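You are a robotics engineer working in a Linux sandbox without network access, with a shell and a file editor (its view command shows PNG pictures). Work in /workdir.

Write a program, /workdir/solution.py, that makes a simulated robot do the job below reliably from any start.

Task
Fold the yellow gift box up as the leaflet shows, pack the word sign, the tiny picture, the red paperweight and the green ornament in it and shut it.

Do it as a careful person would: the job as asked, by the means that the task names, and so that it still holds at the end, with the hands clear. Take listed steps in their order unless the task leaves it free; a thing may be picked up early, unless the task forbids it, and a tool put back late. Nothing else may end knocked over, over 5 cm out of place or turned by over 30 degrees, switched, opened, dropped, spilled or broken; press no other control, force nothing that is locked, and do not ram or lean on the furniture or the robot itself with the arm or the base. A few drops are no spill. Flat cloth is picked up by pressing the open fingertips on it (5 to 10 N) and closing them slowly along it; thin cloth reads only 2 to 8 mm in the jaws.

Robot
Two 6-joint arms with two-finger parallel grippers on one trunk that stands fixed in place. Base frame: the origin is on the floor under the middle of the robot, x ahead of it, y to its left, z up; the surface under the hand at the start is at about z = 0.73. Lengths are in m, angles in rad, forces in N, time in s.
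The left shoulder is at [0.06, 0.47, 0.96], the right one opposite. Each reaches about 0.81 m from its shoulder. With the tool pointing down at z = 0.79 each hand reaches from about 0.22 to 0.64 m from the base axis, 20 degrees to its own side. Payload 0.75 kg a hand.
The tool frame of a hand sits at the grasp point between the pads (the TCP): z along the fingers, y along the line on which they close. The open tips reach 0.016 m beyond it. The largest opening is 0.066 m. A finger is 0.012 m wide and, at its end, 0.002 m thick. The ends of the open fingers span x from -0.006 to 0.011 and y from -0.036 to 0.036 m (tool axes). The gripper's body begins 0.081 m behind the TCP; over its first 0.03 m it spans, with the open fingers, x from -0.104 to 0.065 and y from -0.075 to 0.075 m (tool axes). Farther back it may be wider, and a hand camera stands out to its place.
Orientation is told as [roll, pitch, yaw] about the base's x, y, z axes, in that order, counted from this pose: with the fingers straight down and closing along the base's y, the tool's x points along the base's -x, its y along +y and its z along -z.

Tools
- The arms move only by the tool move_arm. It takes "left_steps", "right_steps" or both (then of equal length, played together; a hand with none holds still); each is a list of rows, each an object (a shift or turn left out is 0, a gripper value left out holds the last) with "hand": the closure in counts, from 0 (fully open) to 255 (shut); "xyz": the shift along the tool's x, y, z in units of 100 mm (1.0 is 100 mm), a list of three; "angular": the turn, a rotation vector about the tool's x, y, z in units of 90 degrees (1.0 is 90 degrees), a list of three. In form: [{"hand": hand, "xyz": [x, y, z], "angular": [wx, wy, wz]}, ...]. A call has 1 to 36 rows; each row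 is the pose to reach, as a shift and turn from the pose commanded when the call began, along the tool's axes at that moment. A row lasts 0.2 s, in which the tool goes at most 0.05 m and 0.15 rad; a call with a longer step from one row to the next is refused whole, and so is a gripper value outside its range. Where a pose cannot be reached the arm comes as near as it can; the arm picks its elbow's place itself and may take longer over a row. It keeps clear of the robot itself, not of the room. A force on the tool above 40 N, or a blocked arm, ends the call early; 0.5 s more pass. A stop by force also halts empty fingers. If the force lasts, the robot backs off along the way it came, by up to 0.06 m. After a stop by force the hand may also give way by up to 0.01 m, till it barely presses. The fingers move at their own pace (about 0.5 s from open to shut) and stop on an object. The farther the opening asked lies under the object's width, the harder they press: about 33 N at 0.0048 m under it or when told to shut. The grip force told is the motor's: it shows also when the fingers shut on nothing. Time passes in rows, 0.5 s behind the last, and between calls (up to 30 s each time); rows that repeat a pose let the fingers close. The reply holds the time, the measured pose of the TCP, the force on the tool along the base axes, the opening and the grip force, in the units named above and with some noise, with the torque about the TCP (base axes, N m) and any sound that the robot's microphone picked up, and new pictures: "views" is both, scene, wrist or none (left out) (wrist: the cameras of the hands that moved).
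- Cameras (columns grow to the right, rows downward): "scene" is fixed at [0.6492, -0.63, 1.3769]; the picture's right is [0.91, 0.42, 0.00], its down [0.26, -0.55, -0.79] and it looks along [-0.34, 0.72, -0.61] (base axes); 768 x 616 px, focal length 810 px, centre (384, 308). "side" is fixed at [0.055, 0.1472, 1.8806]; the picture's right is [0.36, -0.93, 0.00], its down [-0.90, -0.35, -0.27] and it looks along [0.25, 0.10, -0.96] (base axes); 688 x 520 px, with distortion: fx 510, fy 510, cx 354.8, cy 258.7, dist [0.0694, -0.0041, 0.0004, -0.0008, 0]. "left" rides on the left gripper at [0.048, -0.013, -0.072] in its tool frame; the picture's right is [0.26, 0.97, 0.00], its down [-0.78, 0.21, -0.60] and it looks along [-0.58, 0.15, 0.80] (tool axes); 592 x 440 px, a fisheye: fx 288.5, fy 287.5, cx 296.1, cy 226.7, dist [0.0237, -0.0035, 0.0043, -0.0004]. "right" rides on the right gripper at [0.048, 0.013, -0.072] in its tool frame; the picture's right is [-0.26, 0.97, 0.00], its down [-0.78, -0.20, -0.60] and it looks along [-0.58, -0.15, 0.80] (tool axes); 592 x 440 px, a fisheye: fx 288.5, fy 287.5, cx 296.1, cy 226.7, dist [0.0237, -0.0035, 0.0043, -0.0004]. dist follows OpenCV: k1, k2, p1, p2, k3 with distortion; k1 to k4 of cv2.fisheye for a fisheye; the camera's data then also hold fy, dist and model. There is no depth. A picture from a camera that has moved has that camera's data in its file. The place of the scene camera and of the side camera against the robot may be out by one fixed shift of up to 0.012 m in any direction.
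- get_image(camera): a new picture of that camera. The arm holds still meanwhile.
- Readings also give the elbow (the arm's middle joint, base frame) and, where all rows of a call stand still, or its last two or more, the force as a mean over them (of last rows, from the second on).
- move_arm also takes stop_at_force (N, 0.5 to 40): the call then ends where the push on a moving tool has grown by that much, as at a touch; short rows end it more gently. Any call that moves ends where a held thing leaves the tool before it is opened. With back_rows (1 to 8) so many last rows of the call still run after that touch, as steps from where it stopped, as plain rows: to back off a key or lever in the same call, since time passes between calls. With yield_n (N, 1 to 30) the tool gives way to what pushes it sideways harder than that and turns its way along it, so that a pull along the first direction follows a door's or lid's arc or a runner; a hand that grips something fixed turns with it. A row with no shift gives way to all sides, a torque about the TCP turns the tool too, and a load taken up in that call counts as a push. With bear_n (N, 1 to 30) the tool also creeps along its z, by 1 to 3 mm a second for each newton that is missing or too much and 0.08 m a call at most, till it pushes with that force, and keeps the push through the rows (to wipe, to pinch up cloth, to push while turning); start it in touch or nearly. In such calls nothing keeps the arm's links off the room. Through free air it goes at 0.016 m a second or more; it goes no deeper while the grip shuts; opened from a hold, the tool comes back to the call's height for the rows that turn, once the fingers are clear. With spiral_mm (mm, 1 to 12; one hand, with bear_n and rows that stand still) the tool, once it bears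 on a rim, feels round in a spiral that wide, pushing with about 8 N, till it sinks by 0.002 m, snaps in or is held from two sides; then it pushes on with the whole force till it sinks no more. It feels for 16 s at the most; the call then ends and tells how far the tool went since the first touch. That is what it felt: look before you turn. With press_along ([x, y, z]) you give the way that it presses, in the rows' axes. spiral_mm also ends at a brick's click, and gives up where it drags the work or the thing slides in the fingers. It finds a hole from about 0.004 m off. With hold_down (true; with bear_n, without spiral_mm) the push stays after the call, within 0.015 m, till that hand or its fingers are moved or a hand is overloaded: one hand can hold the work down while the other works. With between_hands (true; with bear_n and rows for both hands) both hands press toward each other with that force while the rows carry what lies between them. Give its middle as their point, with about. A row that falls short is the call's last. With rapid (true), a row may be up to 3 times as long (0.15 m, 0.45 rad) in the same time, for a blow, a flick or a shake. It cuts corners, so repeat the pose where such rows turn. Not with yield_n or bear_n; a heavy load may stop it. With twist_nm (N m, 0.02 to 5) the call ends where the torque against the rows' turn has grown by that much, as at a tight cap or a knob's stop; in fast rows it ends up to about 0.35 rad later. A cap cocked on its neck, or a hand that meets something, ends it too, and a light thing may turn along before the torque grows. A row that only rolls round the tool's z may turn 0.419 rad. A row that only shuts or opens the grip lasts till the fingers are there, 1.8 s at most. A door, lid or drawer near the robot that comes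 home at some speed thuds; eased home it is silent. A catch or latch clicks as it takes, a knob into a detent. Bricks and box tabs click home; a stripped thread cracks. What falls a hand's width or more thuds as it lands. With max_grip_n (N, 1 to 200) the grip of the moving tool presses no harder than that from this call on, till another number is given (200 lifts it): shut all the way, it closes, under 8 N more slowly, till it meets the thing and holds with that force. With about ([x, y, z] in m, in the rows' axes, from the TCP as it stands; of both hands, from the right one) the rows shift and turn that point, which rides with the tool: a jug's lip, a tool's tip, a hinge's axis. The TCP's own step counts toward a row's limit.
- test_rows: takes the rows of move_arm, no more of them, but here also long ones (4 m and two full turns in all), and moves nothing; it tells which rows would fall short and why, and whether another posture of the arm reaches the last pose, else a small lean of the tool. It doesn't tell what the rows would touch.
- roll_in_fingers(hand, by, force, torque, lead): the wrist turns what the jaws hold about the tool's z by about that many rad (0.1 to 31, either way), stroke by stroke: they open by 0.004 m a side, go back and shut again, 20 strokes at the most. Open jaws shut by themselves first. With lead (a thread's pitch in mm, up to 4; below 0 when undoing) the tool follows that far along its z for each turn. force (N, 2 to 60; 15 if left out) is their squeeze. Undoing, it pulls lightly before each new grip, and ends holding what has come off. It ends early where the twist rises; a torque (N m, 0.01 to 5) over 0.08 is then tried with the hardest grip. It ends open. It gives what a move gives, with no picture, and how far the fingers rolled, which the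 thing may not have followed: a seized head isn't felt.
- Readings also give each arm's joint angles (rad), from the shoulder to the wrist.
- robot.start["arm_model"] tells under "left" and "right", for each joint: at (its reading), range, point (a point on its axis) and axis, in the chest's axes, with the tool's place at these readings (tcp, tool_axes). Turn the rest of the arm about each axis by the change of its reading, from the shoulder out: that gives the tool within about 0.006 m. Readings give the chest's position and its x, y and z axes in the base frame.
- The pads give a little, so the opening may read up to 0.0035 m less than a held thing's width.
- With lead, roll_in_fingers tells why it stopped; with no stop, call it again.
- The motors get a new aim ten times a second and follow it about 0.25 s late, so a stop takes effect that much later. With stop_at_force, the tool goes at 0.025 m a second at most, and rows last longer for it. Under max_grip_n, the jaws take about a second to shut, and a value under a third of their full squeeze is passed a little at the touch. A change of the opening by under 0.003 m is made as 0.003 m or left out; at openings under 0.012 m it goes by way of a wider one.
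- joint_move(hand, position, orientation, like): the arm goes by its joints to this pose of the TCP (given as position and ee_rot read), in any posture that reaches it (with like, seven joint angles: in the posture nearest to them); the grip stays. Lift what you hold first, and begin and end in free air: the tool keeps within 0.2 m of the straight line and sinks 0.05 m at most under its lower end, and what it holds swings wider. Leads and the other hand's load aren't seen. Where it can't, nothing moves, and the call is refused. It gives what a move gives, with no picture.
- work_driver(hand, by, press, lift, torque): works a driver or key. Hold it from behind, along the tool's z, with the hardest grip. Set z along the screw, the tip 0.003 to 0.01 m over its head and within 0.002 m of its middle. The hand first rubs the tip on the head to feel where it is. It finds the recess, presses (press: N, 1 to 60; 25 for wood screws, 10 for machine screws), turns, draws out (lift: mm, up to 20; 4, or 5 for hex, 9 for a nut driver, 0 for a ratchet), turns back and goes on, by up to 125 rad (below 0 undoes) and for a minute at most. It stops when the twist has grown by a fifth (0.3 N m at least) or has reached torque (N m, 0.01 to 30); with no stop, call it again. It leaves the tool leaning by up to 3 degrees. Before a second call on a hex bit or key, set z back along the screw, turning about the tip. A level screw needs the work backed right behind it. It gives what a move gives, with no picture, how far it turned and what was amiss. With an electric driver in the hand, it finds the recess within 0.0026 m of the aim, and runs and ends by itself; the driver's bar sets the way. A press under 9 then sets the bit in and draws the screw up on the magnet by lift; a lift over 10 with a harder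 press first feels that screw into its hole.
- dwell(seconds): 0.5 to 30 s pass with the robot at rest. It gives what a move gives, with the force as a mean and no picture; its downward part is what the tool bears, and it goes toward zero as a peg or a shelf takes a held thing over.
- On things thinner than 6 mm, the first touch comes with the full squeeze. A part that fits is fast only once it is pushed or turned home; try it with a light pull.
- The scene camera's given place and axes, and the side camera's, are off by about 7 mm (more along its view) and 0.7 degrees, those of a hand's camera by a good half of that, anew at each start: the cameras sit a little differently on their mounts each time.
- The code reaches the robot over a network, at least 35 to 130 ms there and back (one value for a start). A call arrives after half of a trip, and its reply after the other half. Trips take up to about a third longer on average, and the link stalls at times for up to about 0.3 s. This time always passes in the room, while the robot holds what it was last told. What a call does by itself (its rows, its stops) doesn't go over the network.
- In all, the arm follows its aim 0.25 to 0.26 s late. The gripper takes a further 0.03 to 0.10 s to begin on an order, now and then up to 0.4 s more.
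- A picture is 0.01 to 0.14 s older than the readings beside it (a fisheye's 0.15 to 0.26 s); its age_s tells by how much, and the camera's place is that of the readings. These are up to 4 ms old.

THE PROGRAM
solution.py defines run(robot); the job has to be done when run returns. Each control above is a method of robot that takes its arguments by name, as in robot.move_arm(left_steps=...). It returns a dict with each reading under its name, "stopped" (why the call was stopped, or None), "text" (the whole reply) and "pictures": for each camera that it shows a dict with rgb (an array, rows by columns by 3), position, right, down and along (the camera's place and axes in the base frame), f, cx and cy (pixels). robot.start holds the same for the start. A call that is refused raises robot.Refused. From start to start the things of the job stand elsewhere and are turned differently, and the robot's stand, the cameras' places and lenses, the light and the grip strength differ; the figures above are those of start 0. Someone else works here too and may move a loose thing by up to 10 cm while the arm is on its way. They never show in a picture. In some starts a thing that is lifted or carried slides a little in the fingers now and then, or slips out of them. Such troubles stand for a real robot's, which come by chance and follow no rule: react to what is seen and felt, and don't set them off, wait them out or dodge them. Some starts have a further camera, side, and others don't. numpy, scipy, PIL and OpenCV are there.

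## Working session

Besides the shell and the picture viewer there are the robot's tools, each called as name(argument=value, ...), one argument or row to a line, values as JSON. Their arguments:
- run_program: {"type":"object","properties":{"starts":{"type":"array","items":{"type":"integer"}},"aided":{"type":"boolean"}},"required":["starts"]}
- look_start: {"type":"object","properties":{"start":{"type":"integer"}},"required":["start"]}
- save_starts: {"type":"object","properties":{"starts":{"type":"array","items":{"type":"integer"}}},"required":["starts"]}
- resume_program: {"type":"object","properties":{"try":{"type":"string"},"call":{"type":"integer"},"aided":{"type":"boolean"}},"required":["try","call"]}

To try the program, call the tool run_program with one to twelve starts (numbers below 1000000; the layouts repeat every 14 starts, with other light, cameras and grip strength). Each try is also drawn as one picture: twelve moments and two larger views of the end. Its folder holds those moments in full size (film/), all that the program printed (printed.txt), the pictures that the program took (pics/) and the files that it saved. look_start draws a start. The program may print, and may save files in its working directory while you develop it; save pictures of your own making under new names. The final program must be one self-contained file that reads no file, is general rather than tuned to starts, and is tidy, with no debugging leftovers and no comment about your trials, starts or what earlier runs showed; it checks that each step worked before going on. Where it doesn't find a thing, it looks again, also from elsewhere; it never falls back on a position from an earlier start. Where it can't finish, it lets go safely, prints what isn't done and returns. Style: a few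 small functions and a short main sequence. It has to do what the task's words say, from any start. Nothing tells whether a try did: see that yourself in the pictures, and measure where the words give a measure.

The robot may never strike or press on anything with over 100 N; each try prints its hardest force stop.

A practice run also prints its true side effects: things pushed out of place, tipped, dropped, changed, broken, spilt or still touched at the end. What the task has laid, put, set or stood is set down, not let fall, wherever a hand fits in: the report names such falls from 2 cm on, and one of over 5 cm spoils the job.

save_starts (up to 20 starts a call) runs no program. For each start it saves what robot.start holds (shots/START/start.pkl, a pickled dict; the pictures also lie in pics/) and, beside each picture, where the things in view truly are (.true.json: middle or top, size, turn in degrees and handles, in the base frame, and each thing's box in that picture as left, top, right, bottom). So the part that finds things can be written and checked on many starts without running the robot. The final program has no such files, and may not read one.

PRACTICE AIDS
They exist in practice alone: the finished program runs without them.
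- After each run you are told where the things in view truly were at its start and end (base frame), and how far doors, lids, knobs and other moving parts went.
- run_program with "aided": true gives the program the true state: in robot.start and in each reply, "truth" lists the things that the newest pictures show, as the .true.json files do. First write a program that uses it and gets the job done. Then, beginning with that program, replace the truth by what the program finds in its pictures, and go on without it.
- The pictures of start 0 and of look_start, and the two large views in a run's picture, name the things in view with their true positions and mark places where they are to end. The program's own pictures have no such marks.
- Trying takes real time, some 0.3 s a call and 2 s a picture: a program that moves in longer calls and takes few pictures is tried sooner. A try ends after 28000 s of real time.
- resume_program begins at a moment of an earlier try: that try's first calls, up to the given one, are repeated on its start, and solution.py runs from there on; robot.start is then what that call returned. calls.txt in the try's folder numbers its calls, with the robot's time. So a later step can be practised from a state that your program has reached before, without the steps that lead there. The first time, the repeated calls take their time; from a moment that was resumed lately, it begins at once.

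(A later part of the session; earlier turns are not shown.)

run_program(
  starts=[0,1,3,5,8,12],
  aided=true,
)

```text
start 0: the program ran to its end; ended at 406 s after 140 calls; force stops 5, the hardest at 54 N; side effects: none; picture: runs/074_start0/film.png
truly, at the start (base frame, m): yellow gift box middle [0.325, 0.118, 0.731], turned -18.0 degrees; word sign middle [0.516, -0.037, 0.75], turned -32.0 degrees; yellow gift box inside top [0.326, 0.119, 0.733], turned -18.0 degrees; tiny picture middle [0.594, -0.103, 0.748], turned -46.0 degrees; red paperweight middle [0.451, -0.113, 0.751], turned -24.0 degrees; green ornament middle [0.526, -0.171, 0.75], turned -58.0 degrees; yellow gift box back wall middle [0.353, 0.204, 0.731], turned to -0.0 degrees (shut 90.0, open 0.0); yellow gift box right side middle [0.425, 0.085, 0.731], turned to 0.0 degrees (shut 90.0, open 0.0); yellow gift box inner wall middle [0.284, -0.012, 0.731], turned to 0.0 degrees (shut 90.0, open 0.0); yellow gift box front wall middle [0.297, 0.032, 0.731], turned to -0.0 degrees (shut 90.0, open 0.0); yellow gift box left side middle [0.225, 0.15, 0.731], turned to 0.0 degrees (shut 90.0, open 0.0); yellow gift box right front ear middle [0.397, -0.002, 0.731], turned to 0.0 degrees (shut 90.0, open 0.0); yellow gift box wall top middle [0.29, 0.01, 0.731], turned to -0.0 degrees (shut 90.0, open 0.0); yellow gift box right back ear middle [0.452, 0.171, 0.731], turned to 0.0 degrees (shut 90.0, open 0.0); yellow gift box left back ear middle [0.253, 0.235, 0.731], turned to 0.0 degrees (shut 90.0, open 0.0); yellow gift box left front ear middle [0.197, 0.063, 0.731], turned to 0.0 degrees (shut 90.0, open 0.0)
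truly, at the end (base frame, m): yellow gift box middle [0.335, 0.12, 0.731], turned -24.0 degrees; word sign middle [0.516, -0.037, 0.75], turned -32.0 degrees; yellow gift box inside top [0.336, 0.122, 0.733], turned -24.0 degrees; tiny picture middle [0.594, -0.103, 0.748], turned -46.0 degrees; red paperweight middle [0.451, -0.113, 0.751], turned -24.0 degrees; green ornament middle [0.526, -0.171, 0.75], turned -58.0 degrees; yellow gift box left lid wing middle [0.322, 0.322, 0.731], turned to 0.0 degrees (shut 90.0, open 0.0); yellow gift box left back ear middle [0.277, 0.245, 0.732], turned to 0.0 degrees (shut 90.0, open 0.0); yellow gift box lid middle [0.407, 0.28, 0.731], turned to 0.0 degrees (shut 90.0, open 0.0); yellow gift box back wall middle [0.372, 0.203, 0.731], turned to -0.0 degrees (shut 90.0, open 0.0); yellow gift box left side middle [0.239, 0.164, 0.732], turned to 0.1 degrees (shut 90.0, open 0.0); yellow gift box lid flap middle [0.441, 0.353, 0.732], turned to 0.0 degrees (shut 90.0, open 0.0); yellow gift box right lid wing middle [0.495, 0.243, 0.732], turned to 0.0 degrees (shut 90.0, open 0.0); yellow gift box right back ear middle [0.467, 0.158, 0.732], turned to 0.0 degrees (shut 90.0, open 0.0); yellow gift box left front ear middle [0.202, 0.081, 0.732], turned to 0.0 degrees (shut 90.0, open 0.0); yellow gift box right side middle [0.431, 0.077, 0.732], turned to 0.1 degrees (shut 90.0, open 0.0)
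truly, parts that move: yellow gift box back wall turns from 90 (shut) to 0 (open) degrees: -0 at the start, -0 to 0.1 on the way, -0 at the end; yellow gift box right side turns from 90 (shut) to 0 (open) degrees: 0 at the start, 0 to 0.2 on the way, 0.1 at the end; yellow gift box inner wall turns from 90 (shut) to 0 (open) degrees: 0 at the start, 0 to 0 on the way, -0 at the end; yellow gift box front wall turns from 90 (shut) to 0 (open) degrees: -0 at the start, -0 to 0.1 on the way, 0.1 at the end; yellow gift box left side turns from 90 (shut) to 0 (open) degrees: 0 at the start, 0 to 0.1 on the way, 0.1 at the end; yellow gift box right front ear turns from 90 (shut) to 0 (open) degrees: 0 at the start, 0 to 0.1 on the way, 0.1 at the end; yellow gift box wall top turns from 90 (shut) to 0 (open) degrees: -0 at the start, -0 to -0 on the way, -0 at the end; yellow gift box right back ear turns from 90 (shut) to 0 (open) degrees: 0 at the start, 0 to 0.1 on the way, 0 at the end
right side: a hand was stopped by force; trying again
right side: a hand was stopped by force; trying again
right side: a hand was stopped by force; trying again
right side: a hand was stopped by force; trying again
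right side: a hand was stopped by force; trying again
FAILED Trouble('the crease of the right side is not folded')

start 1: the program ran to its end; ended at 546 s after 175 calls; force stops 0; side effects: none; picture: runs/074_start1/film.png
truly, at the start (base frame, m): yellow gift box middle [0.292, 0.093, 0.731], turned -47.0 degrees; word sign middle [0.559, -0.056, 0.75], turned -60.0 degrees; yellow gift box inside top [0.293, 0.094, 0.733], turned -47.0 degrees; tiny picture middle [0.596, -0.151, 0.748], turned -74.0 degrees; red paperweight middle [0.466, -0.092, 0.751], turned -52.0 degrees; green ornament middle [0.504, -0.179, 0.75], turned -86.0 degrees; yellow gift box back wall middle [0.358, 0.154, 0.731], turned to -0.0 degrees (shut 90.0, open 0.0); yellow gift box right back ear middle [0.429, 0.076, 0.731], turned to 0.0 degrees (shut 90.0, open 0.0); yellow gift box right side middle [0.363, 0.015, 0.731], turned to 0.0 degrees (shut 90.0, open 0.0); yellow gift box left back ear middle [0.287, 0.231, 0.731], turned to 0.0 degrees (shut 90.0, open 0.0); yellow gift box lid middle [0.421, 0.211, 0.731], turned to -0.0 degrees (shut 90.0, open 0.0); yellow gift box left side middle [0.221, 0.17, 0.731], turned to 0.0 degrees (shut 90.0, open 0.0); yellow gift box right front ear middle [0.296, -0.046, 0.731], turned to 0.0 degrees (shut 90.0, open 0.0); yellow gift box front wall middle [0.225, 0.032, 0.731], turned to -0.0 degrees (shut 90.0, open 0.0); yellow gift box right lid wing middle [0.488, 0.143, 0.731], turned to 0.0 degrees (shut 90.0, open 0.0); yellow gift box left lid wing middle [0.358, 0.283, 0.731], turned to 0.0 degrees (shut 90.0, open 0.0)
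truly, at the end (base frame, m): yellow gift box middle [0.292, 0.099, 0.731], turned -47.0 degrees; word sign middle [0.559, -0.056, 0.75], turned -60.0 degrees; yellow gift box inside top [0.293, 0.1, 0.733], turned -47.0 degrees; tiny picture middle [0.596, -0.151, 0.748], turned -74.0 degrees; red paperweight middle [0.466, -0.092, 0.751], turned -52.0 degrees; green ornament middle [0.504, -0.179, 0.75], turned -86.0 degrees; yellow gift box left back ear middle [0.286, 0.237, 0.732], turned to -0.1 degrees (shut 90.0, open 0.0); yellow gift box left lid wing middle [0.356, 0.29, 0.732], turned to -0.0 degrees (shut 90.0, open 0.0); yellow gift box left side middle [0.22, 0.175, 0.732], turned to 1.2 degrees (shut 90.0, open 0.0); yellow gift box lid middle [0.42, 0.219, 0.732], turned to 0.0 degrees (shut 90.0, open 0.0); yellow gift box back wall middle [0.358, 0.161, 0.731], turned to 0.0 degrees (shut 90.0, open 0.0); yellow gift box lid flap middle [0.479, 0.274, 0.732], turned to -0.0 degrees (shut 90.0, open 0.0); yellow gift box left front ear middle [0.154, 0.113, 0.732], turned to 0.1 degrees (shut 90.0, open 0.0); yellow gift box right lid wing middle [0.487, 0.151, 0.732], turned to 0.9 degrees (shut 90.0, open 0.0); yellow gift box right back ear middle [0.429, 0.084, 0.732], turned to 1.1 degrees (shut 90.0, open 0.0); yellow gift box front wall middle [0.226, 0.037, 0.732], turned to 0.5 degrees (shut 90.0, open 0.0)
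truly, parts that move: yellow gift box back wall turns from 90 (shut) to 0 (open) degrees: -0 at the start, -0 to 0.1 on the way, 0 at the end; yellow gift box right back ear turns from 90 (shut) to 0 (open) degrees: 0 at the start, 0 to 1.1 on the way, 1.1 at the end; yellow gift box right side turns from 90 (shut) to 0 (open) degrees: 0 at the start, 0 to 0 on the way, -0 at the end; yellow gift box left back ear turns from 90 (shut) to 0 (open) degrees: 0 at the start, -0.1 to 0 on the way, -0.1 at the end; yellow gift box lid turns from 90 (shut) to 0 (open) degrees: -0 at the start, -0.1 to 0.3 on the way, 0 at the end; yellow gift box left side turns from 90 (shut) to 0 (open) degrees: 0 at the start, 0 to 1.2 on the way, 1.2 at the end; yellow gift box right front ear turns from 90 (shut) to 0 (open) degrees: 0 at the start, 0 to 0.1 on the way, 0.1 at the end; yellow gift box front wall turns from 90 (shut) to 0 (open) degrees: -0 at the start, -0 to 0.5 on the way, 0.5 at the end
FAILED Trouble('the crease of the right side is not folded')

start 3: the program ran to its end; ended at 421 s after 140 calls; force stops 5, the hardest at 57 N; side effects: none; picture: runs/074_start3/film.png
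truly, at the start (base frame, m): yellow gift box middle [0.287, 0.104, 0.731], turned -31.0 degrees; word sign middle [0.517, -0.06, 0.75], turned -41.0 degrees; yellow gift box inside top [0.288, 0.105, 0.733], turned -31.0 degrees; tiny picture middle [0.584, -0.138, 0.748], turned -55.0 degrees; red paperweight middle [0.441, -0.125, 0.751], turned -33.0 degrees; green ornament middle [0.506, -0.194, 0.75], turned -67.0 degrees; gift board middle [0.508, -0.123, 0.734], turned -47.0 degrees; yellow gift box right front ear middle [0.331, -0.028, 0.731], turned to 0.0 degrees (shut 90.0, open 0.0); yellow gift box back wall middle [0.333, 0.182, 0.731], turned to -0.0 degrees (shut 90.0, open 0.0); yellow gift box right back ear middle [0.423, 0.128, 0.731], turned to 0.0 degrees (shut 90.0, open 0.0); yellow gift box lid middle [0.376, 0.255, 0.731], turned to 0.0 degrees (shut 90.0, open 0.0); yellow gift box left back ear middle [0.242, 0.234, 0.731], turned to 0.0 degrees (shut 90.0, open 0.0); yellow gift box right side middle [0.378, 0.05, 0.731], turned to 0.0 degrees (shut 90.0, open 0.0); yellow gift box left side middle [0.196, 0.157, 0.731], turned to 0.0 degrees (shut 90.0, open 0.0); yellow gift box right lid wing middle [0.46, 0.208, 0.731], turned to 0.0 degrees (shut 90.0, open 0.0); yellow gift box front wall middle [0.241, 0.026, 0.731], turned to -0.0 degrees (shut 90.0, open 0.0)
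truly, at the end (base frame, m): yellow gift box middle [0.288, 0.104, 0.732], turned -30.0 degrees; word sign middle [0.517, -0.06, 0.75], turned -41.0 degrees; yellow gift box inside top [0.289, 0.106, 0.733], turned -30.0 degrees; tiny picture middle [0.584, -0.138, 0.748], turned -55.0 degrees; red paperweight middle [0.441, -0.125, 0.751], turned -33.0 degrees; green ornament middle [0.506, -0.194, 0.75], turned -67.0 degrees; yellow gift box left lid wing middle [0.295, 0.306, 0.731], turned to 0.0 degrees (shut 90.0, open 0.0); yellow gift box lid middle [0.376, 0.256, 0.731], turned to 0.0 degrees (shut 90.0, open 0.0); yellow gift box left back ear middle [0.242, 0.234, 0.732], turned to -0.0 degrees (shut 90.0, open 0.0); yellow gift box lid flap middle [0.417, 0.325, 0.732], turned to 0.0 degrees (shut 90.0, open 0.0); yellow gift box back wall middle [0.333, 0.182, 0.732], turned to -0.0 degrees (shut 90.0, open 0.0); yellow gift box left side middle [0.197, 0.157, 0.732], turned to -0.0 degrees (shut 90.0, open 0.0); yellow gift box right lid wing middle [0.46, 0.21, 0.731], turned to 0.0 degrees (shut 90.0, open 0.0); yellow gift box right back ear middle [0.423, 0.129, 0.732], turned to -0.0 degrees (shut 90.0, open 0.0); yellow gift box right side middle [0.379, 0.051, 0.732], turned to -0.0 degrees (shut 90.0, open 0.0); yellow gift box left front ear middle [0.151, 0.078, 0.732], turned to 0.0 degrees (shut 90.0, open 0.0)
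truly, parts that move: yellow gift box right front ear turns from 90 (shut) to 0 (open) degrees: 0 at the start, -0.1 to 0 on the way, 0 at the end; yellow gift box back wall turns from 90 (shut) to 0 (open) degrees: -0 at the start, -0 to -0 on the way, -0 at the end; yellow gift box right back ear turns from 90 (shut) to 0 (open) degrees: 0 at the start, 0 to 0 on the way, -0 at the end; yellow gift box lid turns from 90 (shut) to 0 (open) degrees: 0 at the start, 0 to 0 on the way, 0 at the end; yellow gift box left back ear turns from 90 (shut) to 0 (open) degrees: 0 at the start, 0 to 0 on the way, -0 at the end; yellow gift box right side turns from 90 (shut) to 0 (open) degrees: 0 at the start, -0.1 to 0.1 on the way, -0 at the end; yellow gift box left side turns from 90 (shut) to 0 (open) degrees: 0 at the start, 0 to 0 on the way, -0 at the end; yellow gift box right lid wing turns from 90 (shut) to 0 (open) degrees: 0 at the start, 0 to 0 on the way, 0 at the end
right side: a hand was stopped by force; trying again
right side: a hand was stopped by force; trying again
right side: a hand was stopped by force; trying again
right side: a hand was stopped by force; trying again
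right side: a hand was stopped by force; trying again
FAILED Trouble('the crease of the right side is not folded')

start 5: the program ran to its end; ended at 2368 s after 742 calls; force stops 4, the hardest at 42 N; side effects: none; picture: runs/074_start5/film.png
truly, at the start (base frame, m): yellow gift box middle [0.329, -0.023, 0.731], turned -89.0 degrees; word sign middle [0.449, -0.223, 0.75], turned -79.0 degrees; yellow gift box inside top [0.331, -0.023, 0.733], turned -89.0 degrees; tiny picture middle [0.452, -0.325, 0.748], turned -93.0 degrees; red paperweight middle [0.349, -0.226, 0.751], turned -71.0 degrees; green ornament middle [0.357, -0.321, 0.75], turned -105.0 degrees; yellow gift box back wall middle [0.419, -0.021, 0.731], turned to -0.0 degrees (shut 90.0, open 0.0); yellow gift box left side middle [0.326, 0.082, 0.731], turned to 0.0 degrees (shut 90.0, open 0.0); yellow gift box left back ear middle [0.416, 0.084, 0.731], turned to 0.0 degrees (shut 90.0, open 0.0); yellow gift box front wall middle [0.239, -0.026, 0.731], turned to -0.0 degrees (shut 90.0, open 0.0); yellow gift box left front ear middle [0.235, 0.079, 0.731], turned to 0.0 degrees (shut 90.0, open 0.0); yellow gift box right side middle [0.332, -0.128, 0.731], turned to 0.0 degrees (shut 90.0, open 0.0); yellow gift box wall top middle [0.216, -0.026, 0.731], turned to -0.0 degrees (shut 90.0, open 0.0); yellow gift box right back ear middle [0.421, -0.126, 0.731], turned to 0.0 degrees (shut 90.0, open 0.0); yellow gift box lid middle [0.504, -0.019, 0.731], turned to -0.0 degrees (shut 90.0, open 0.0); yellow gift box inner wall middle [0.193, -0.027, 0.731], turned to -0.0 degrees (shut 90.0, open 0.0)
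truly, at the end (base frame, m): yellow gift box middle [0.32, 0.079, 0.731], turned -41.0 degrees; word sign middle [0.449, -0.223, 0.75], turned -79.0 degrees; yellow gift box inside top [0.321, 0.081, 0.733], turned -41.0 degrees; tiny picture middle [0.452, -0.325, 0.748], turned -93.0 degrees; red paperweight middle [0.349, -0.226, 0.751], turned -71.0 degrees; green ornament middle [0.357, -0.321, 0.75], turned -105.0 degrees; yellow gift box left lid wing middle [0.374, 0.263, 0.762], turned to 95.5 degrees (shut 90.0, open 0.0); yellow gift box left back ear middle [0.315, 0.171, 0.751], turned to 93.8 degrees (shut 90.0, open 0.0); yellow gift box lid flap middle [0.478, 0.261, 0.774], turned to 71.5 degrees (shut 90.0, open 0.0); yellow gift box lid middle [0.434, 0.211, 0.747], turned to 4.0 degrees (shut 90.0, open 0.0); yellow gift box left side middle [0.255, 0.136, 0.751], turned to 88.4 degrees (shut 90.0, open 0.0); yellow gift box back wall middle [0.379, 0.148, 0.734], turned to 6.1 degrees (shut 90.0, open 0.0); gift board middle [0.402, -0.267, 0.734], turned -85.0 degrees; yellow gift box right lid wing middle [0.493, 0.16, 0.762], turned to 103.2 degrees (shut 90.0, open 0.0); yellow gift box right back ear middle [0.412, 0.088, 0.751], turned to 92.0 degrees (shut 90.0, open 0.0); yellow gift box left front ear middle [0.229, 0.069, 0.752], turned to 89.5 degrees (shut 90.0, open 0.0)
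truly, parts that move: yellow gift box back wall turns from 90 (shut) to 0 (open) degrees: -0 at the start, -0.4 to 47.2 on the way, 6.1 at the end; yellow gift box left side turns from 90 (shut) to 0 (open) degrees: 0 at the start, 0 to 150 on the way, 88.4 at the end; yellow gift box left back ear turns from 90 (shut) to 0 (open) degrees: 0 at the start, -42.1 to 157.8 on the way, 93.8 at the end; yellow gift box front wall turns from 90 (shut) to 0 (open) degrees: -0 at the start, -0 to 91.7 on the way, 89.3 at the end; yellow gift box left front ear turns from 90 (shut) to 0 (open) degrees: 0 at the start, -42.2 to 150.4 on the way, 89.5 at the end; yellow gift box right side turns from 90 (shut) to 0 (open) degrees: 0 at the start, 0 to 159.4 on the way, 90 at the end; yellow gift box wall top turns from 90 (shut) to 0 (open) degrees: -0 at the start, -1.1 to 97.3 on the way, 79.1 at the end; yellow gift box right back ear turns from 90 (shut) to 0 (open) degrees: 0 at the start, -75.1 to 154.7 on the way, 92 at the end
left side: a hand was stopped by force; trying again
left side: a hand was stopped by force; trying again
left side: a hand was stopped by force; trying again
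right side: a hand was stopped by force; trying again
FAILED Trouble('the green ornament is not to be seen')

start 8: the program ran to its end; ended at 1717 s after 509 calls; force stops 0; side effects: none; picture: runs/074_start8/film.png
truly, at the start (base frame, m): yellow gift box middle [0.382, 0.159, 0.731], turned -84.0 degrees; word sign middle [0.541, -0.05, 0.75], turned -53.0 degrees; yellow gift box inside top [0.384, 0.159, 0.733], turned -84.0 degrees; tiny picture middle [0.589, -0.14, 0.748], turned -67.0 degrees; red paperweight middle [0.453, -0.096, 0.751], turned -45.0 degrees; green ornament middle [0.501, -0.178, 0.75], turned -79.0 degrees; yellow gift box left side middle [0.371, 0.264, 0.731], turned to 0.0 degrees (shut 90.0, open 0.0); yellow gift box front wall middle [0.292, 0.149, 0.731], turned to -0.0 degrees (shut 90.0, open 0.0); yellow gift box left front ear middle [0.28, 0.254, 0.731], turned to 0.0 degrees (shut 90.0, open 0.0); yellow gift box wall top middle [0.27, 0.147, 0.731], turned to -0.0 degrees (shut 90.0, open 0.0); yellow gift box back wall middle [0.472, 0.169, 0.731], turned to -0.0 degrees (shut 90.0, open 0.0); yellow gift box left back ear middle [0.46, 0.273, 0.731], turned to 0.0 degrees (shut 90.0, open 0.0); yellow gift box inner wall middle [0.247, 0.145, 0.731], turned to 0.0 degrees (shut 90.0, open 0.0); yellow gift box right side middle [0.393, 0.055, 0.731], turned to 0.0 degrees (shut 90.0, open 0.0); yellow gift box right front ear middle [0.302, 0.045, 0.731], turned to 0.0 degrees (shut 90.0, open 0.0); yellow gift box right back ear middle [0.482, 0.065, 0.731], turned to 0.0 degrees (shut 90.0, open 0.0)
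truly, at the end (base frame, m): yellow gift box middle [0.358, 0.093, 0.732], turned -22.0 degrees; word sign middle [0.541, -0.05, 0.75], turned -53.0 degrees; yellow gift box inside top [0.359, 0.095, 0.733], turned -22.0 degrees; tiny picture middle [0.589, -0.14, 0.748], turned -67.0 degrees; red paperweight middle [0.453, -0.096, 0.751], turned -45.0 degrees; green ornament middle [0.501, -0.178, 0.75], turned -79.0 degrees; yellow gift box left lid wing middle [0.336, 0.294, 0.732], turned to 0.7 degrees (shut 90.0, open 0.0); yellow gift box left back ear middle [0.325, 0.181, 0.752], turned to 85.5 degrees (shut 90.0, open 0.0); yellow gift box lid middle [0.424, 0.256, 0.731], turned to 0.0 degrees (shut 90.0, open 0.0); yellow gift box left side middle [0.278, 0.126, 0.751], turned to 88.1 degrees (shut 90.0, open 0.0); yellow gift box back wall middle [0.392, 0.177, 0.732], turned to -0.0 degrees (shut 90.0, open 0.0); yellow gift box lid flap middle [0.454, 0.33, 0.732], turned to 0.0 degrees (shut 90.0, open 0.0); yellow gift box right back ear middle [0.442, 0.13, 0.751], turned to 93.3 degrees (shut 90.0, open 0.0); yellow gift box right lid wing middle [0.513, 0.222, 0.732], turned to 0.6 degrees (shut 90.0, open 0.0); yellow gift box left front ear middle [0.275, 0.054, 0.752], turned to 88.7 degrees (shut 90.0, open 0.0); yellow gift box right side middle [0.438, 0.061, 0.751], turned to 88.4 degrees (shut 90.0, open 0.0)
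truly, parts that move: yellow gift box left side turns from 90 (shut) to 0 (open) degrees: 0 at the start, -0.7 to 157 on the way, 88.1 at the end; yellow gift box front wall turns from 90 (shut) to 0 (open) degrees: -0 at the start, -0 to 19.3 on the way, 5.7 at the end; yellow gift box left front ear turns from 90 (shut) to 0 (open) degrees: 0 at the start, -67.5 to 148.8 on the way, 88.7 at the end; yellow gift box wall top turns from 90 (shut) to 0 (open) degrees: -0 at the start, -0 to 134.5 on the way, 79 at the end; yellow gift box back wall turns from 90 (shut) to 0 (open) degrees: -0 at the start, -0.3 to 11.4 on the way, -0 at the end; yellow gift box left back ear turns from 90 (shut) to 0 (open) degrees: 0 at the start, -67.5 to 144.1 on the way, 85.5 at the end; yellow gift box inner wall turns from 90 (shut) to 0 (open) degrees: 0 at the start, -1.4 to 8.4 on the way, 3.5 at the end; yellow gift box right side turns from 90 (shut) to 0 (open) degrees: 0 at the start, -0.1 to 156.6 on the way, 88.4 at the end
front: the front wall did not come up; trying again
front: the front wall did not come up; trying again
front: the front wall did not come up; trying again
front: the front wall did not come up; trying again
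FAILED Trouble('the crease of the front is not folded')

start 12: the program ran to its end; ended at 730 s after 222 calls; force stops 5, the hardest at 57 N; side effects: none; picture: runs/074_start12/film.png
truly, at the start (base frame, m): yellow gift box middle [0.383, 0.166, 0.731], turned -31.0 degrees; word sign middle [0.507, -0.035, 0.75], turned -30.0 degrees; yellow gift box inside top [0.384, 0.167, 0.733], turned -31.0 degrees; tiny picture middle [0.586, -0.099, 0.748], turned -44.0 degrees; red paperweight middle [0.444, -0.113, 0.751], turned -22.0 degrees; green ornament middle [0.521, -0.169, 0.75], turned -56.0 degrees; yellow gift box front wall middle [0.336, 0.089, 0.731], turned to -0.0 degrees (shut 90.0, open 0.0); yellow gift box left front ear middle [0.246, 0.142, 0.731], turned to 0.0 degrees (shut 90.0, open 0.0); yellow gift box left side middle [0.293, 0.221, 0.731], turned to 0.0 degrees (shut 90.0, open 0.0); yellow gift box wall top middle [0.324, 0.069, 0.731], turned to -0.0 degrees (shut 90.0, open 0.0); yellow gift box inner wall middle [0.312, 0.05, 0.731], turned to 0.0 degrees (shut 90.0, open 0.0); yellow gift box back wall middle [0.43, 0.243, 0.731], turned to -0.0 degrees (shut 90.0, open 0.0); yellow gift box left back ear middle [0.34, 0.297, 0.731], turned to 0.0 degrees (shut 90.0, open 0.0); gift board middle [0.51, -0.099, 0.734], turned -36.0 degrees; yellow gift box right front ear middle [0.425, 0.033, 0.731], turned to 0.0 degrees (shut 90.0, open 0.0); yellow gift box right side middle [0.472, 0.111, 0.731], turned to 0.0 degrees (shut 90.0, open 0.0)
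truly, at the end (base frame, m): yellow gift box middle [0.37, 0.114, 0.732], turned -57.0 degrees; word sign middle [0.507, -0.035, 0.75], turned -30.0 degrees; yellow gift box inside top [0.371, 0.115, 0.733], turned -57.0 degrees; tiny picture middle [0.586, -0.099, 0.748], turned -44.0 degrees; red paperweight middle [0.444, -0.113, 0.751], turned -22.0 degrees; green ornament middle [0.521, -0.169, 0.75], turned -56.0 degrees; yellow gift box left side middle [0.313, 0.201, 0.737], turned to 15.6 degrees (shut 90.0, open 0.0); yellow gift box left back ear middle [0.388, 0.25, 0.737], turned to 0.1 degrees (shut 90.0, open 0.0); yellow gift box left front ear middle [0.237, 0.151, 0.737], turned to 1.1 degrees (shut 90.0, open 0.0); yellow gift box left lid wing middle [0.466, 0.291, 0.732], turned to 1.2 degrees (shut 90.0, open 0.0); yellow gift box back wall middle [0.446, 0.164, 0.732], turned to -0.0 degrees (shut 90.0, open 0.0); yellow gift box lid middle [0.517, 0.21, 0.732], turned to -0.0 degrees (shut 90.0, open 0.0); yellow gift box front wall middle [0.295, 0.064, 0.732], turned to 0.6 degrees (shut 90.0, open 0.0); yellow gift box wall top middle [0.275, 0.052, 0.732], turned to -0.0 degrees (shut 90.0, open 0.0); yellow gift box inner wall middle [0.257, 0.04, 0.732], turned to -0.0 degrees (shut 90.0, open 0.0); yellow gift box right front ear middle [0.351, -0.023, 0.737], turned to 0.6 degrees (shut 90.0, open 0.0)
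truly, parts that move: yellow gift box front wall turns from 90 (shut) to 0 (open) degrees: -0 at the start, -0 to 3 on the way, 0.6 at the end; yellow gift box left front ear turns from 90 (shut) to 0 (open) degrees: 0 at the start, 0 to 1.3 on the way, 1.1 at the end; yellow gift box left side turns from 90 (shut) to 0 (open) degrees: 0 at the start, -0.1 to 39.2 on the way, 15.6 at the end; yellow gift box wall top turns from 90 (shut) to 0 (open) degrees: -0 at the start, -0 to -0 on the way, -0 at the end; yellow gift box inner wall turns from 90 (shut) to 0 (open) degrees: 0 at the start, 0 to 0 on the way, -0 at the end; yellow gift box back wall turns from 90 (shut) to 0 (open) degrees: -0 at the start, -0.3 to 11 on the way, -0 at the end; yellow gift box left back ear turns from 90 (shut) to 0 (open) degrees: 0 at the start, 0 to 0.1 on the way, 0.1 at the end; yellow gift box right front ear turns from 90 (shut) to 0 (open) degrees: 0 at the start, 0 to 0.9 on the way, 0.6 at the end
left side: a hand was stopped by force; trying again
left side: a hand was stopped by force; trying again
left side: a hand was stopped by force; trying again
left side: a hand was stopped by force; trying again
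left side: a hand was stopped by force; trying again
FAILED Trouble('the crease of the left side is not folded')
```

```bash
cd /workdir; for k in 0 1 3 12; do echo "--- $k"; cut -c1-190 runs/074_start$k/log.txt | head -24; done
```

```text
--- 0
survey 0.324 0.122 -17.4 (0.325 0.118 -18.0 tilt 0) 1854
== survey: call 30, 88 s, real 74 (moves 39 pics 17)
== prise_side right side: call 30, 88 s, real 74 (moves 39 pics 17)
== swivel : call 30, 88 s, real 74 (moves 39 pics 17)
   >> call 39 stopped in row 3 (left hand): the force on the tool passed its limit at 54 N (the readings are from after the stop); the commanded pose is now the measured one
  TROUBLE a hand was stopped by force [('swivel', 1132), ('bear', 340), ('play', 37)]
  TROUBLE a hand was stopped by force [('prise_side', 1198), ('w', 57), ('settle', 1148)]
  PRINT right side: a hand was stopped by force; trying again
  seen 0.324 0.120 -17.5 (0.324 0.116 -18.0 tilt 0) RS 1/0 views 2 cert 0.85 call 52
== prise_side right side: call 52, 145 s, real 114 (moves 75 pics 19)
== swivel : call 52, 145 s, real 115 (moves 75 pics 19)
   >> call 61 stopped in row 4 (left hand): the force on the tool passed its limit at 50 N (the readings are from after the stop); the commanded pose is now the measured one
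  TROUBLE a hand was stopped by force [('swivel', 1132), ('bear', 340), ('play', 37)]
  TROUBLE a hand was stopped by force [('prise_side', 1198), ('w', 57), ('settle', 1148)]
  PRINT right side: a hand was stopped by force; trying again
  seen 0.325 0.123 -17.6 (0.325 0.117 -18.0 tilt 0) RS 0/0 views 2 cert 0.85 call 74
== prise_side right side: call 74, 211 s, real 187 (moves 143 pics 22)
== swivel : call 74, 211 s, real 187 (moves 143 pics 22)
   >> call 83 stopped in row 6 (left hand): the force on the tool passed its limit at 40 N (the readings are from after the stop); the commanded pose is now the measured one
  TROUBLE a hand was stopped by force [('swivel', 1132), ('bear', 340), ('play', 37)]
  TROUBLE a hand was stopped by force [('prise_side', 1198), ('w', 57), ('settle', 1148)]
  PRINT right side: a hand was stopped by force; trying again
  seen 0.333 0.121 -24.2 (0.333 0.116 -24.0 tilt 0) RS 0/0 views 2 cert 0.85 call 96
== prise_side right side: call 96, 272 s, real 255 (moves 205 pics 24)
--- 1
survey 0.297 0.099 -46.6 (0.292 0.093 -47.0 tilt 0) 1951
== survey: call 30, 90 s, real 74 (moves 39 pics 17)
== prise_side right side: call 30, 90 s, real 74 (moves 39 pics 17)
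  settle 18 left 50,[ 0.1  0.  -1. ]x+0,5.5 hold [102.  50.] [-0.2  0.4 -0.9]
  seen 0.298 0.101 -46.4 (0.292 0.094 -47.0 tilt 0) RS 0/-0 views 2 cert 0.84 call 59
== prise_side right side: call 59, 179 s, real 138 (moves 98 pics 20)
  settle 18 left 50,[ 0.1  0.  -1. ]x+0,5.5 hold [102.  50.] [-0.2  0.4 -0.9]
  seen 0.297 0.101 -46.6 (0.292 0.094 -47.0 tilt 0) RS 1/-0 views 2 cert 0.84 call 88
== prise_side right side: call 88, 267 s, real 243 (moves 197 pics 22)
  settle 18 left 50,[ 0.1  0.  -1. ]x+0,5.5 hold [102.  50.] [-0.2  0.4 -0.9]
  seen 0.298 0.103 -46.4 (0.292 0.096 -47.0 tilt 0) RS 0/-0 views 2 cert 0.84 call 117
== prise_side right side: call 117, 357 s, real 344 (moves 291 pics 25)
  settle 18 left 50,[ 0.1  0.  -1. ]x+0,5.5 hold [102.  50.] [-0.2  0.4 -0.9]
  seen 0.298 0.105 -46.3 (0.292 0.098 -47.0 tilt 0) RS 0/-0 views 2 cert 0.85 call 146
== prise_side right side: call 146, 451 s, real 448 (moves 388 pics 27)
  settle 18 left 50,[ 0.1  0.  -1. ]x+0,5.5 hold [102.  50.] [-0.2  0.4 -0.9]
  seen 0.298 0.106 -46.2 (0.292 0.099 -47.0 tilt 0) RS -1/-0 views 2 cert 0.84 call 175
FAILED Trouble('the crease of the right side is not folded') [('drive', 87), ('main', 4), ('fold_sides', 1677), ('insist', 1672)]
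--- 3
survey 0.286 0.108 -29.7 (0.287 0.104 -31.0 tilt 0) 1861
== survey: call 30, 91 s, real 84 (moves 47 pics 17)
== prise_side right side: call 30, 91 s, real 84 (moves 47 pics 17)
== swivel : call 30, 91 s, real 84 (moves 47 pics 17)
   >> call 39 stopped in row 4 (left hand): the force on the tool passed its limit at 53 N (the readings are from after the stop); the commanded pose is now the measured one
  TROUBLE a hand was stopped by force [('swivel', 1132), ('bear', 340), ('play', 37)]
  TROUBLE a hand was stopped by force [('prise_side', 1198), ('w', 57), ('settle', 1148)]
  PRINT right side: a hand was stopped by force; trying again
  seen 0.286 0.107 -30.0 (0.286 0.103 -31.0 tilt 0) RS -2/0 views 2 cert 0.81 call 52
== prise_side right side: call 52, 156 s, real 123 (moves 81 pics 19)
== swivel : call 52, 156 s, real 124 (moves 81 pics 19)
   >> call 61 stopped in row 4 (left hand): the force on the tool passed its limit at 57 N (the readings are from after the stop); the commanded pose is now the measured one
  TROUBLE a hand was stopped by force [('swivel', 1132), ('bear', 340), ('play', 37)]
  TROUBLE a hand was stopped by force [('prise_side', 1198), ('w', 57), ('settle', 1148)]
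  PRINT right side: a hand was stopped by force; trying again
  seen 0.287 0.108 -29.8 (0.287 0.103 -31.0 tilt 0) RS -2/-0 views 2 cert 0.81 call 74
== prise_side right side: call 74, 222 s, real 186 (moves 138 pics 22)
== swivel : call 74, 222 s, real 186 (moves 138 pics 22)
   >> call 83 stopped in row 4 (left hand): the force on the tool passed its limit at 49 N (the readings are from after the stop); the commanded pose is now the measured one
  TROUBLE a hand was stopped by force [('swivel', 1132), ('bear', 340), ('play', 37)]
  TROUBLE a hand was stopped by force [('prise_side', 1198), ('w', 57), ('settle', 1148)]
  PRINT right side: a hand was stopped by force; trying again
  seen 0.286 0.108 -29.7 (0.287 0.103 -31.0 tilt 0) RS -2/-0 views 2 cert 0.82 call 96
== prise_side right side: call 96, 287 s, real 262 (moves 210 pics 24)
--- 12
survey 0.382 0.163 -31.7 (0.383 0.166 -31.0 tilt 0) 1894
== survey: call 30, 83 s, real 77 (moves 42 pics 17)
== prise_side right side: call 30, 83 s, real 77 (moves 42 pics 17)
  settle 24 left -25,[ 0.1  0.  -1. ]x+0,5.5 hold [102. -25.] [-0.1  0.6 -0.8]
  seen 0.381 0.162 -32.2 (0.382 0.164 -32.0 tilt 0) RS 11/12 views 2 cert 0.89 call 59
== prise_side left side: call 59, 172 s, real 135 (moves 95 pics 19)
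== swivel : call 59, 172 s, real 136 (moves 95 pics 19)
  seen 0.370 0.113 -56.9 (0.371 0.115 -56.0 tilt 0)  views 2 cert 0.91 call 83
  settle 28 right -50,[-0.3  0.  -1. ]x+0,5.5 hold [-102.  -50.] [ 0.2  0.  -1. ]
  seen 0.371 0.108 -57.5 (0.372 0.111 -57.0 tilt 0) LS 17/15 views 2 cert 0.90 call 112
== fold_side left side: call 112, 332 s, real 333 (moves 278 pics 23)
  settle 26 left y10,[ 0.6  0.  -0.8]x+0 hold [10. -0.] [-0.6  0.3 -0.8]
   >> call 121 stopped in row 4 (left hand): the force on the tool passed its limit at 40 N (the readings are from after the stop); the commanded pose is now the measured one
  TROUBLE a hand was stopped by force [('fold_side', 1249), ('bear', 340), ('play', 37)]
  PRINT left side: a hand was stopped by force; trying again
  seen 0.369 0.106 -57.4 (0.370 0.109 -57.0 tilt 0) LS 17/16 LFE 3/1 LBE -1/0 views 2 cert 0.89 call 134
== fold_side left side: call 134, 411 s, real 438 (moves 365 pics 26)
  settle 26 left y10,[ 0.6  0.  -0.8]x+0 hold [10.  0.] [-0.6  0.3 -0.8]
   >> call 143 stopped in row 4 (left hand): the force on the tool passed its limit at 42 N (the readings are from after the stop); the commanded pose is now the measured one
  TROUBLE a hand was stopped by force [('fold_side', 1249), ('bear', 340), ('play', 37)]
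  PRINT left side: a hand was stopped by force; trying again
  seen 0.369 0.107 -57.3 (0.370 0.110 -57.0 tilt 0) LS 17/16 LFE 2/1 LBE -1/0 views 2 cert 0.89 call 156
== fold_side left side: call 156, 492 s, real 534 (moves 438 pics 28)
  settle 26 left y10,[ 0.6  0.  -0.8]x+0 hold [10.  0.] [-0.6  0.3 -0.8]
```

```bash
cd /workdir && cut -c1-200 runs/074_start5/log.txt
```

```text
survey 0.325 -0.025 -89.3 (0.329 -0.023 -89.0 tilt 0) 1866
== survey: call 30, 86 s, real 78 (moves 45 pics 16)
== prise_side right side: call 30, 86 s, real 78 (moves 45 pics 16)
  settle 29 left 0,[ 0.1  0.  -1. ]x+0,5.5 hold [102.   0.] [-0.1  0.1 -1. ]
  seen 0.326 -0.025 -89.5 (0.329 -0.023 -89.0 tilt 0) RS -0/-0 views 2 cert 0.93 call 59
== prise_side right side: call 59, 163 s, real 131 (moves 91 pics 18)
  settle 29 left 0,[ 0.1  0.  -1. ]x+0,5.5 hold [102.   0.] [-0.1  0.1 -1. ]
  seen 0.327 -0.023 -89.4 (0.330 -0.021 -89.0 tilt 0) LS 0/11 RS 1/1 views 2 cert 0.88 call 88
== prise_side right side: call 88, 242 s, real 224 (moves 180 pics 20)
  settle 29 left 0,[ 0.1  0.  -1. ]x+0,5.5 hold [102.   0.] [-0.1  0.1 -1. ]
  seen 0.328 -0.023 -89.5 (0.331 -0.020 -89.0 tilt 0) LS 0/13 RS 1/1 views 2 cert 0.87 call 117
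== prise_side right side: call 117, 320 s, real 328 (moves 277 pics 22)
  settle 29 left 0,[ 0.1  0.  -1. ]x+0,5.5 hold [102.  -0.] [-0.1  0.1 -1. ]
  seen 0.328 -0.022 -89.4 (0.331 -0.019 -89.0 tilt 0) LS 0/14 RS 12/12 views 2 cert 0.87 call 146
== prise_side left side: call 146, 400 s, real 432 (moves 372 pics 25)
  settle 20 right 0,[-0.3  0.  -1. ]x+0,5.5 hold [-102.   -0.] [ 0.2  0.1 -1. ]
  seen 0.329 -0.025 -89.6 (0.332 -0.022 -89.0 tilt 0) LS 14/16 views 2 cert 0.94 call 175
== fold_side left side: call 175, 481 s, real 538 (moves 456 pics 27)
  settle 26 left y10,[ 0.6  0.  -0.8]x+0 hold [35.  0.] [-0.4  0.2 -0.9]
   >> call 184 stopped in row 21 (left hand): the force on the tool passed its limit at 40 N (the readings are from after the stop); the commanded pose is now the measured one
  TROUBLE a hand was stopped by force [('fold_side', 1249), ('bear', 340), ('play', 37)]
  PRINT left side: a hand was stopped by force; trying again
  seen 0.330 -0.023 -89.8 (0.333 -0.021 -89.0 tilt 0) LS 78/78 LFE -4/-5 LBE -6/-5 views 2 cert 0.87 call 197
== fold_side left side: call 197, 553 s, real 625 (moves 522 pics 29)
  settle 26 left y10,[ 0.6  0.  -0.8]x+0 hold [35.  0.] [-0.4  0.2 -0.9]
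   >> call 206 stopped in row 15 (left hand): the force on the tool passed its limit at 40 N (the readings are from after the stop); the commanded pose is now the measured one
  TROUBLE a hand was stopped by force [('fold_side', 1249), ('bear', 340), ('play', 37)]
  PRINT left side: a hand was stopped by force; trying again
  seen 0.332 -0.021 -89.7 (0.335 -0.019 -89.0 tilt 0) LS 82/83 LFE -12/-12 LBE -11/-12 views 2 cert 0.91 call 219
== fold_side left side: call 219, 620 s, real 703 (moves 580 pics 31)
  settle 26 left y10,[ 0.6  0.  -0.8]x+0 hold [35.  0.] [-0.4  0.2 -0.9]
   >> call 228 stopped in row 15 (left hand): the force on the tool passed its limit at 42 N (the readings are from after the stop); the commanded pose is now the measured one
  TROUBLE a hand was stopped by force [('fold_side', 1249), ('bear', 340), ('play', 37)]
  PRINT left side: a hand was stopped by force; trying again
  seen 0.334 -0.018 -89.6 (0.338 -0.015 -89.0 tilt 0) LS 86/86 LFE -17/-17 LBE -16/-17 views 2 cert 0.93 call 241
== fold_side right side: call 241, 687 s, real 754 (moves 616 pics 33)
  settle 18 right y-30,[-0.4  0.  -0.9]x+0 hold [-10.  20.] [ 0.3 -0.3 -0.9]
   >> call 251 stopped in row 3 (right hand): the force on the tool passed its limit at 42 N (the readings are from after the stop); the commanded pose is now the measured one
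  TROUBLE a hand was stopped by force [('fold_side', 1249), ('bear', 340), ('play', 37)]
  PRINT right side: a hand was stopped by force; trying again
  seen 0.334 -0.016 -89.9 (0.337 -0.014 -89.0 tilt 0) RS 15/16 RFE 1/0 RBE -0/0 views 2 cert 0.91 call 265
== fold_side right side: call 265, 764 s, real 810 (moves 651 pics 34)
  settle 21 right y-30,[-0.4  0.  -0.9]x+0 hold [-10.  20.] [ 0.3 -0.3 -0.9]
   held FW1 WT-1 IW-1 LS86 LFE-17 LBE-17 LW1 RS159 RFE-75 RBE-75 RW1 (0.338 -0.015 -89.0 tilt 0) open 0.0 36.2
  seen 0.335 -0.017 -90.1 (0.338 -0.015 -89.0 tilt 0) RS 94/95 RFE -43/-43 RBE -42/-43 views 2 cert 0.89 call 291
== fold_ear right front ear: call 291, 869 s, real 887 (moves 706 pics 37)
== carry : call 291, 869 s, real 889 (moves 706 pics 37)
  seen 0.363 0.141 -28.1 (0.365 0.143 -27.0 tilt 0)  views 2 cert 0.84 call 306
  settle 27 right [ 0.   0.5 -0.9]x-0 hold [ 0. 20.] [ 0.2 -0.3 -0.9]
   held LS86 LFE-17 LBE-17 LW1 RS88 RFE155 RBE-43 RW1 (0.366 0.142 -27.0 tilt 0) open 0.0 0.0
  seen 0.365 0.139 -28.3 (0.367 0.141 -27.0 tilt 0) RS 85/84 RFE 92/93 views 2 cert 0.86 call 332
== fold_ear right back ear: call 332, 1015 s, real 984 (moves 780 pics 41)
  settle 26 left [ 0.  -0.5 -0.9]x-0 hold [  0. -20.] [-0.   0.6 -0.8]
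   held LS86 LFE-17 LBE-17 LW1 RS85 RFE93 RBE155 RW1 (0.368 0.142 -27.0 tilt 0) open 0.0 0.0
  seen 0.365 0.140 -28.3 (0.367 0.141 -27.0 tilt 0) RS 83/84 RBE 94/92 views 2 cert 0.88 call 358
== fold_ear left back ear: call 358, 1117 s, real 1054 (moves 837 pics 43)
  settle 27 left [ 0.  -0.5 -0.9]x+0 hold [  0. -20.] [-0.   0.6 -0.8]
   held LS75 LFE-17 LBE158 LW1 RS84 RFE92 RBE92 RW1 (0.373 0.141 -29.0 tilt 0) open 0.0 0.0
  seen 0.371 0.139 -30.3 (0.373 0.141 -29.0 tilt 0) LS 76/75 LBE 95/95 views 2 cert 0.83 call 384
== fold_ear left front ear: call 384, 1210 s, real 1116 (moves 887 pics 45)
== carry : call 384, 1210 s, real 1117 (moves 887 pics 45)
  seen 0.419 0.166 -23.6 (0.422 0.168 -23.0 tilt 0)  views 2 cert 0.81 call 399
  settle 13 right [-0.2  0.6 -0.8]x-1 hold [-0. 20.] [ 0.  -0.2 -1. ]
   held LS79 LFE150 LBE94 LW1 RS88 RFE92 RBE92 RW1 (0.423 0.168 -23.0 tilt 0) open 0.0 0.0
  seen 0.420 0.165 -23.8 (0.423 0.168 -23.0 tilt 0) LS 79/79 LFE 89/90 views 2 cert 0.83 call 425
== fold_front front: call 425, 1352 s, real 1206 (moves 959 pics 49)
== carry : call 425, 1352 s, real 1207 (moves 959 pics 49)
  seen 0.357 0.078 -22.1 (0.360 0.080 -21.0 tilt 0)  views 2 cert 0.81 call 440
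  settle 17 right 12,[-0.4  0.6 -0.7]x-1,-1 hold [-86.  10.] [ 0.  -0.6 -0.8]
== stand_front : call 445, 1416 s, real 1243 (moves 989 pics 51)
   held FW92 WT4 IW1 LS89 LFE112 LBE94 LW1 RS87 RFE112 RBE92 RW1 (0.365 0.085 -19.0 tilt 0) open 2.0 0.0
  seen 0.362 0.083 -20.5 (0.365 0.084 -20.0 tilt 0) FW 55/53 LS 79/88 views 2 cert 0.77 call 462
== latch_front : call 462, 1474 s, real 1290 (moves 1028 pics 53)
   >> call 484 heard: click, click
  seen 0.362 0.080 -21.1 (0.365 0.082 -20.0 tilt 0) FW 89/89 WT 78/80 IW 111/99 LS 79/88 views 2 cert 0.73 call 502
== raise_lid back: call 502, 1565 s, real 1361 (moves 1088 pics 55)
== carry : call 502, 1565 s, real 1361 (moves 1088 pics 55)
  seen 0.329 0.131 -17.9 (0.331 0.134 -17.0 tilt 0) LS 79/88 views 2 cert 0.73 call 517
  settle 11 left [ 0.2 -0.5 -0.8]x-1 hold [ 30. -67.] [ 0.3  0.  -0.9]
  seen 0.333 0.129 -18.3 (0.335 0.132 -18.0 tilt 0) BW 46/46 LID 12/12 LS 79/88 views 2 cert 0.62 call 546
== turn_flap left wing: call 546, 1713 s, real 1456 (moves 1169 pics 58)
  settle 14 left 25,-1,0 hold [ 30. -67.] [ 0.3  0.  -0.9]
  seen 0.333 0.130 -18.6 (0.335 0.133 -18.0 tilt 0) BW 47/46 LID 10/11 LS 79/88 views 2 cert 0.66 call 556
  seen 0.333 0.130 -18.6 (0.335 0.132 -18.0 tilt 0) BW 44/45 LID 11/10 LS 79/88 LW 84/85 views 2 cert 0.70 call 576
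== turn_flap right wing: call 576, 1820 s, real 1544 (moves 1238 pics 61)
  settle 12 left 20,1,0 hold [ 30. -67.] [ 0.3  0.  -0.9]
  seen 0.334 0.130 -18.6 (0.336 0.132 -18.0 tilt 0) BW 44/44 LID 10/10 LS 79/88 views 2 cert 0.68 call 586
  seen 0.329 0.130 -20.3 (0.336 0.131 -19.0 tilt 0) BW 40/43 LID 12/10 LS 79/88 RW 80/83 views 2 cert 0.63 call 607
== turn_flap tuck: call 607, 1934 s, real 1633 (moves 1309 pics 65)
  settle 15 left 0,-1,30 hold [ -0. -67.] [ 0.  0. -1.]
  seen 0.335 0.126 -19.4 (0.336 0.128 -19.0 tilt 0) BW 42/43 LID 11/10 LS 79/88 views 2 cert 0.71 call 617
  seen 0.334 0.125 -19.8 (0.337 0.128 -19.0 tilt 0) BW 20/19 LID 7/9 TK 73/72 LS 79/88 views 2 cert 0.72 call 637
== mash_wing left wing: call 637, 2038 s, real 1717 (moves 1374 pics 68)
  settle 17 left [-0.6  0.  -0.8]x-0 hold [  0. -67.] [ 0.  0. -1.]
  seen 0.335 0.125 -19.5 (0.336 0.127 -19.0 tilt 0) BW 21/20 LID 9/9 LS 79/88 views 2 cert 0.74 call 647
  seen 0.334 0.125 -20.3 (0.337 0.127 -20.0 tilt 0) BW 3/5 LID 7/4 LS 79/88 LW 96/96 views 2 cert 0.73 call 665
== mash_wing right wing: call 665, 2142 s, real 1806 (moves 1446 pics 72)
  settle 18 left [ 0.5  0.3 -0.8]x-1 hold [  0. -67.] [ 0.  0. -1.]
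  seen 0.334 0.125 -20.2 (0.336 0.127 -20.0 tilt 0) BW 4/6 LID 7/4 LS 79/88 views 2 cert 0.74 call 675
  seen 0.329 0.126 -21.0 (0.335 0.128 -19.0 tilt 0) BW 7/5 LID 2/4 LS 79/88 RW 103/103 views 2 cert 0.70 call 693
== carry : call 693, 2242 s, real 1888 (moves 1508 pics 75)
  seen 0.318 0.077 -41.6 (0.320 0.079 -41.0 tilt 0) LS 79/88 views 2 cert 0.74 call 708
  settle none
FAILED Trouble('the green ornament is not to be seen') [('drive', 87), ('main', 4), ('pack', 1544), ('find_gift', 1504)]
```

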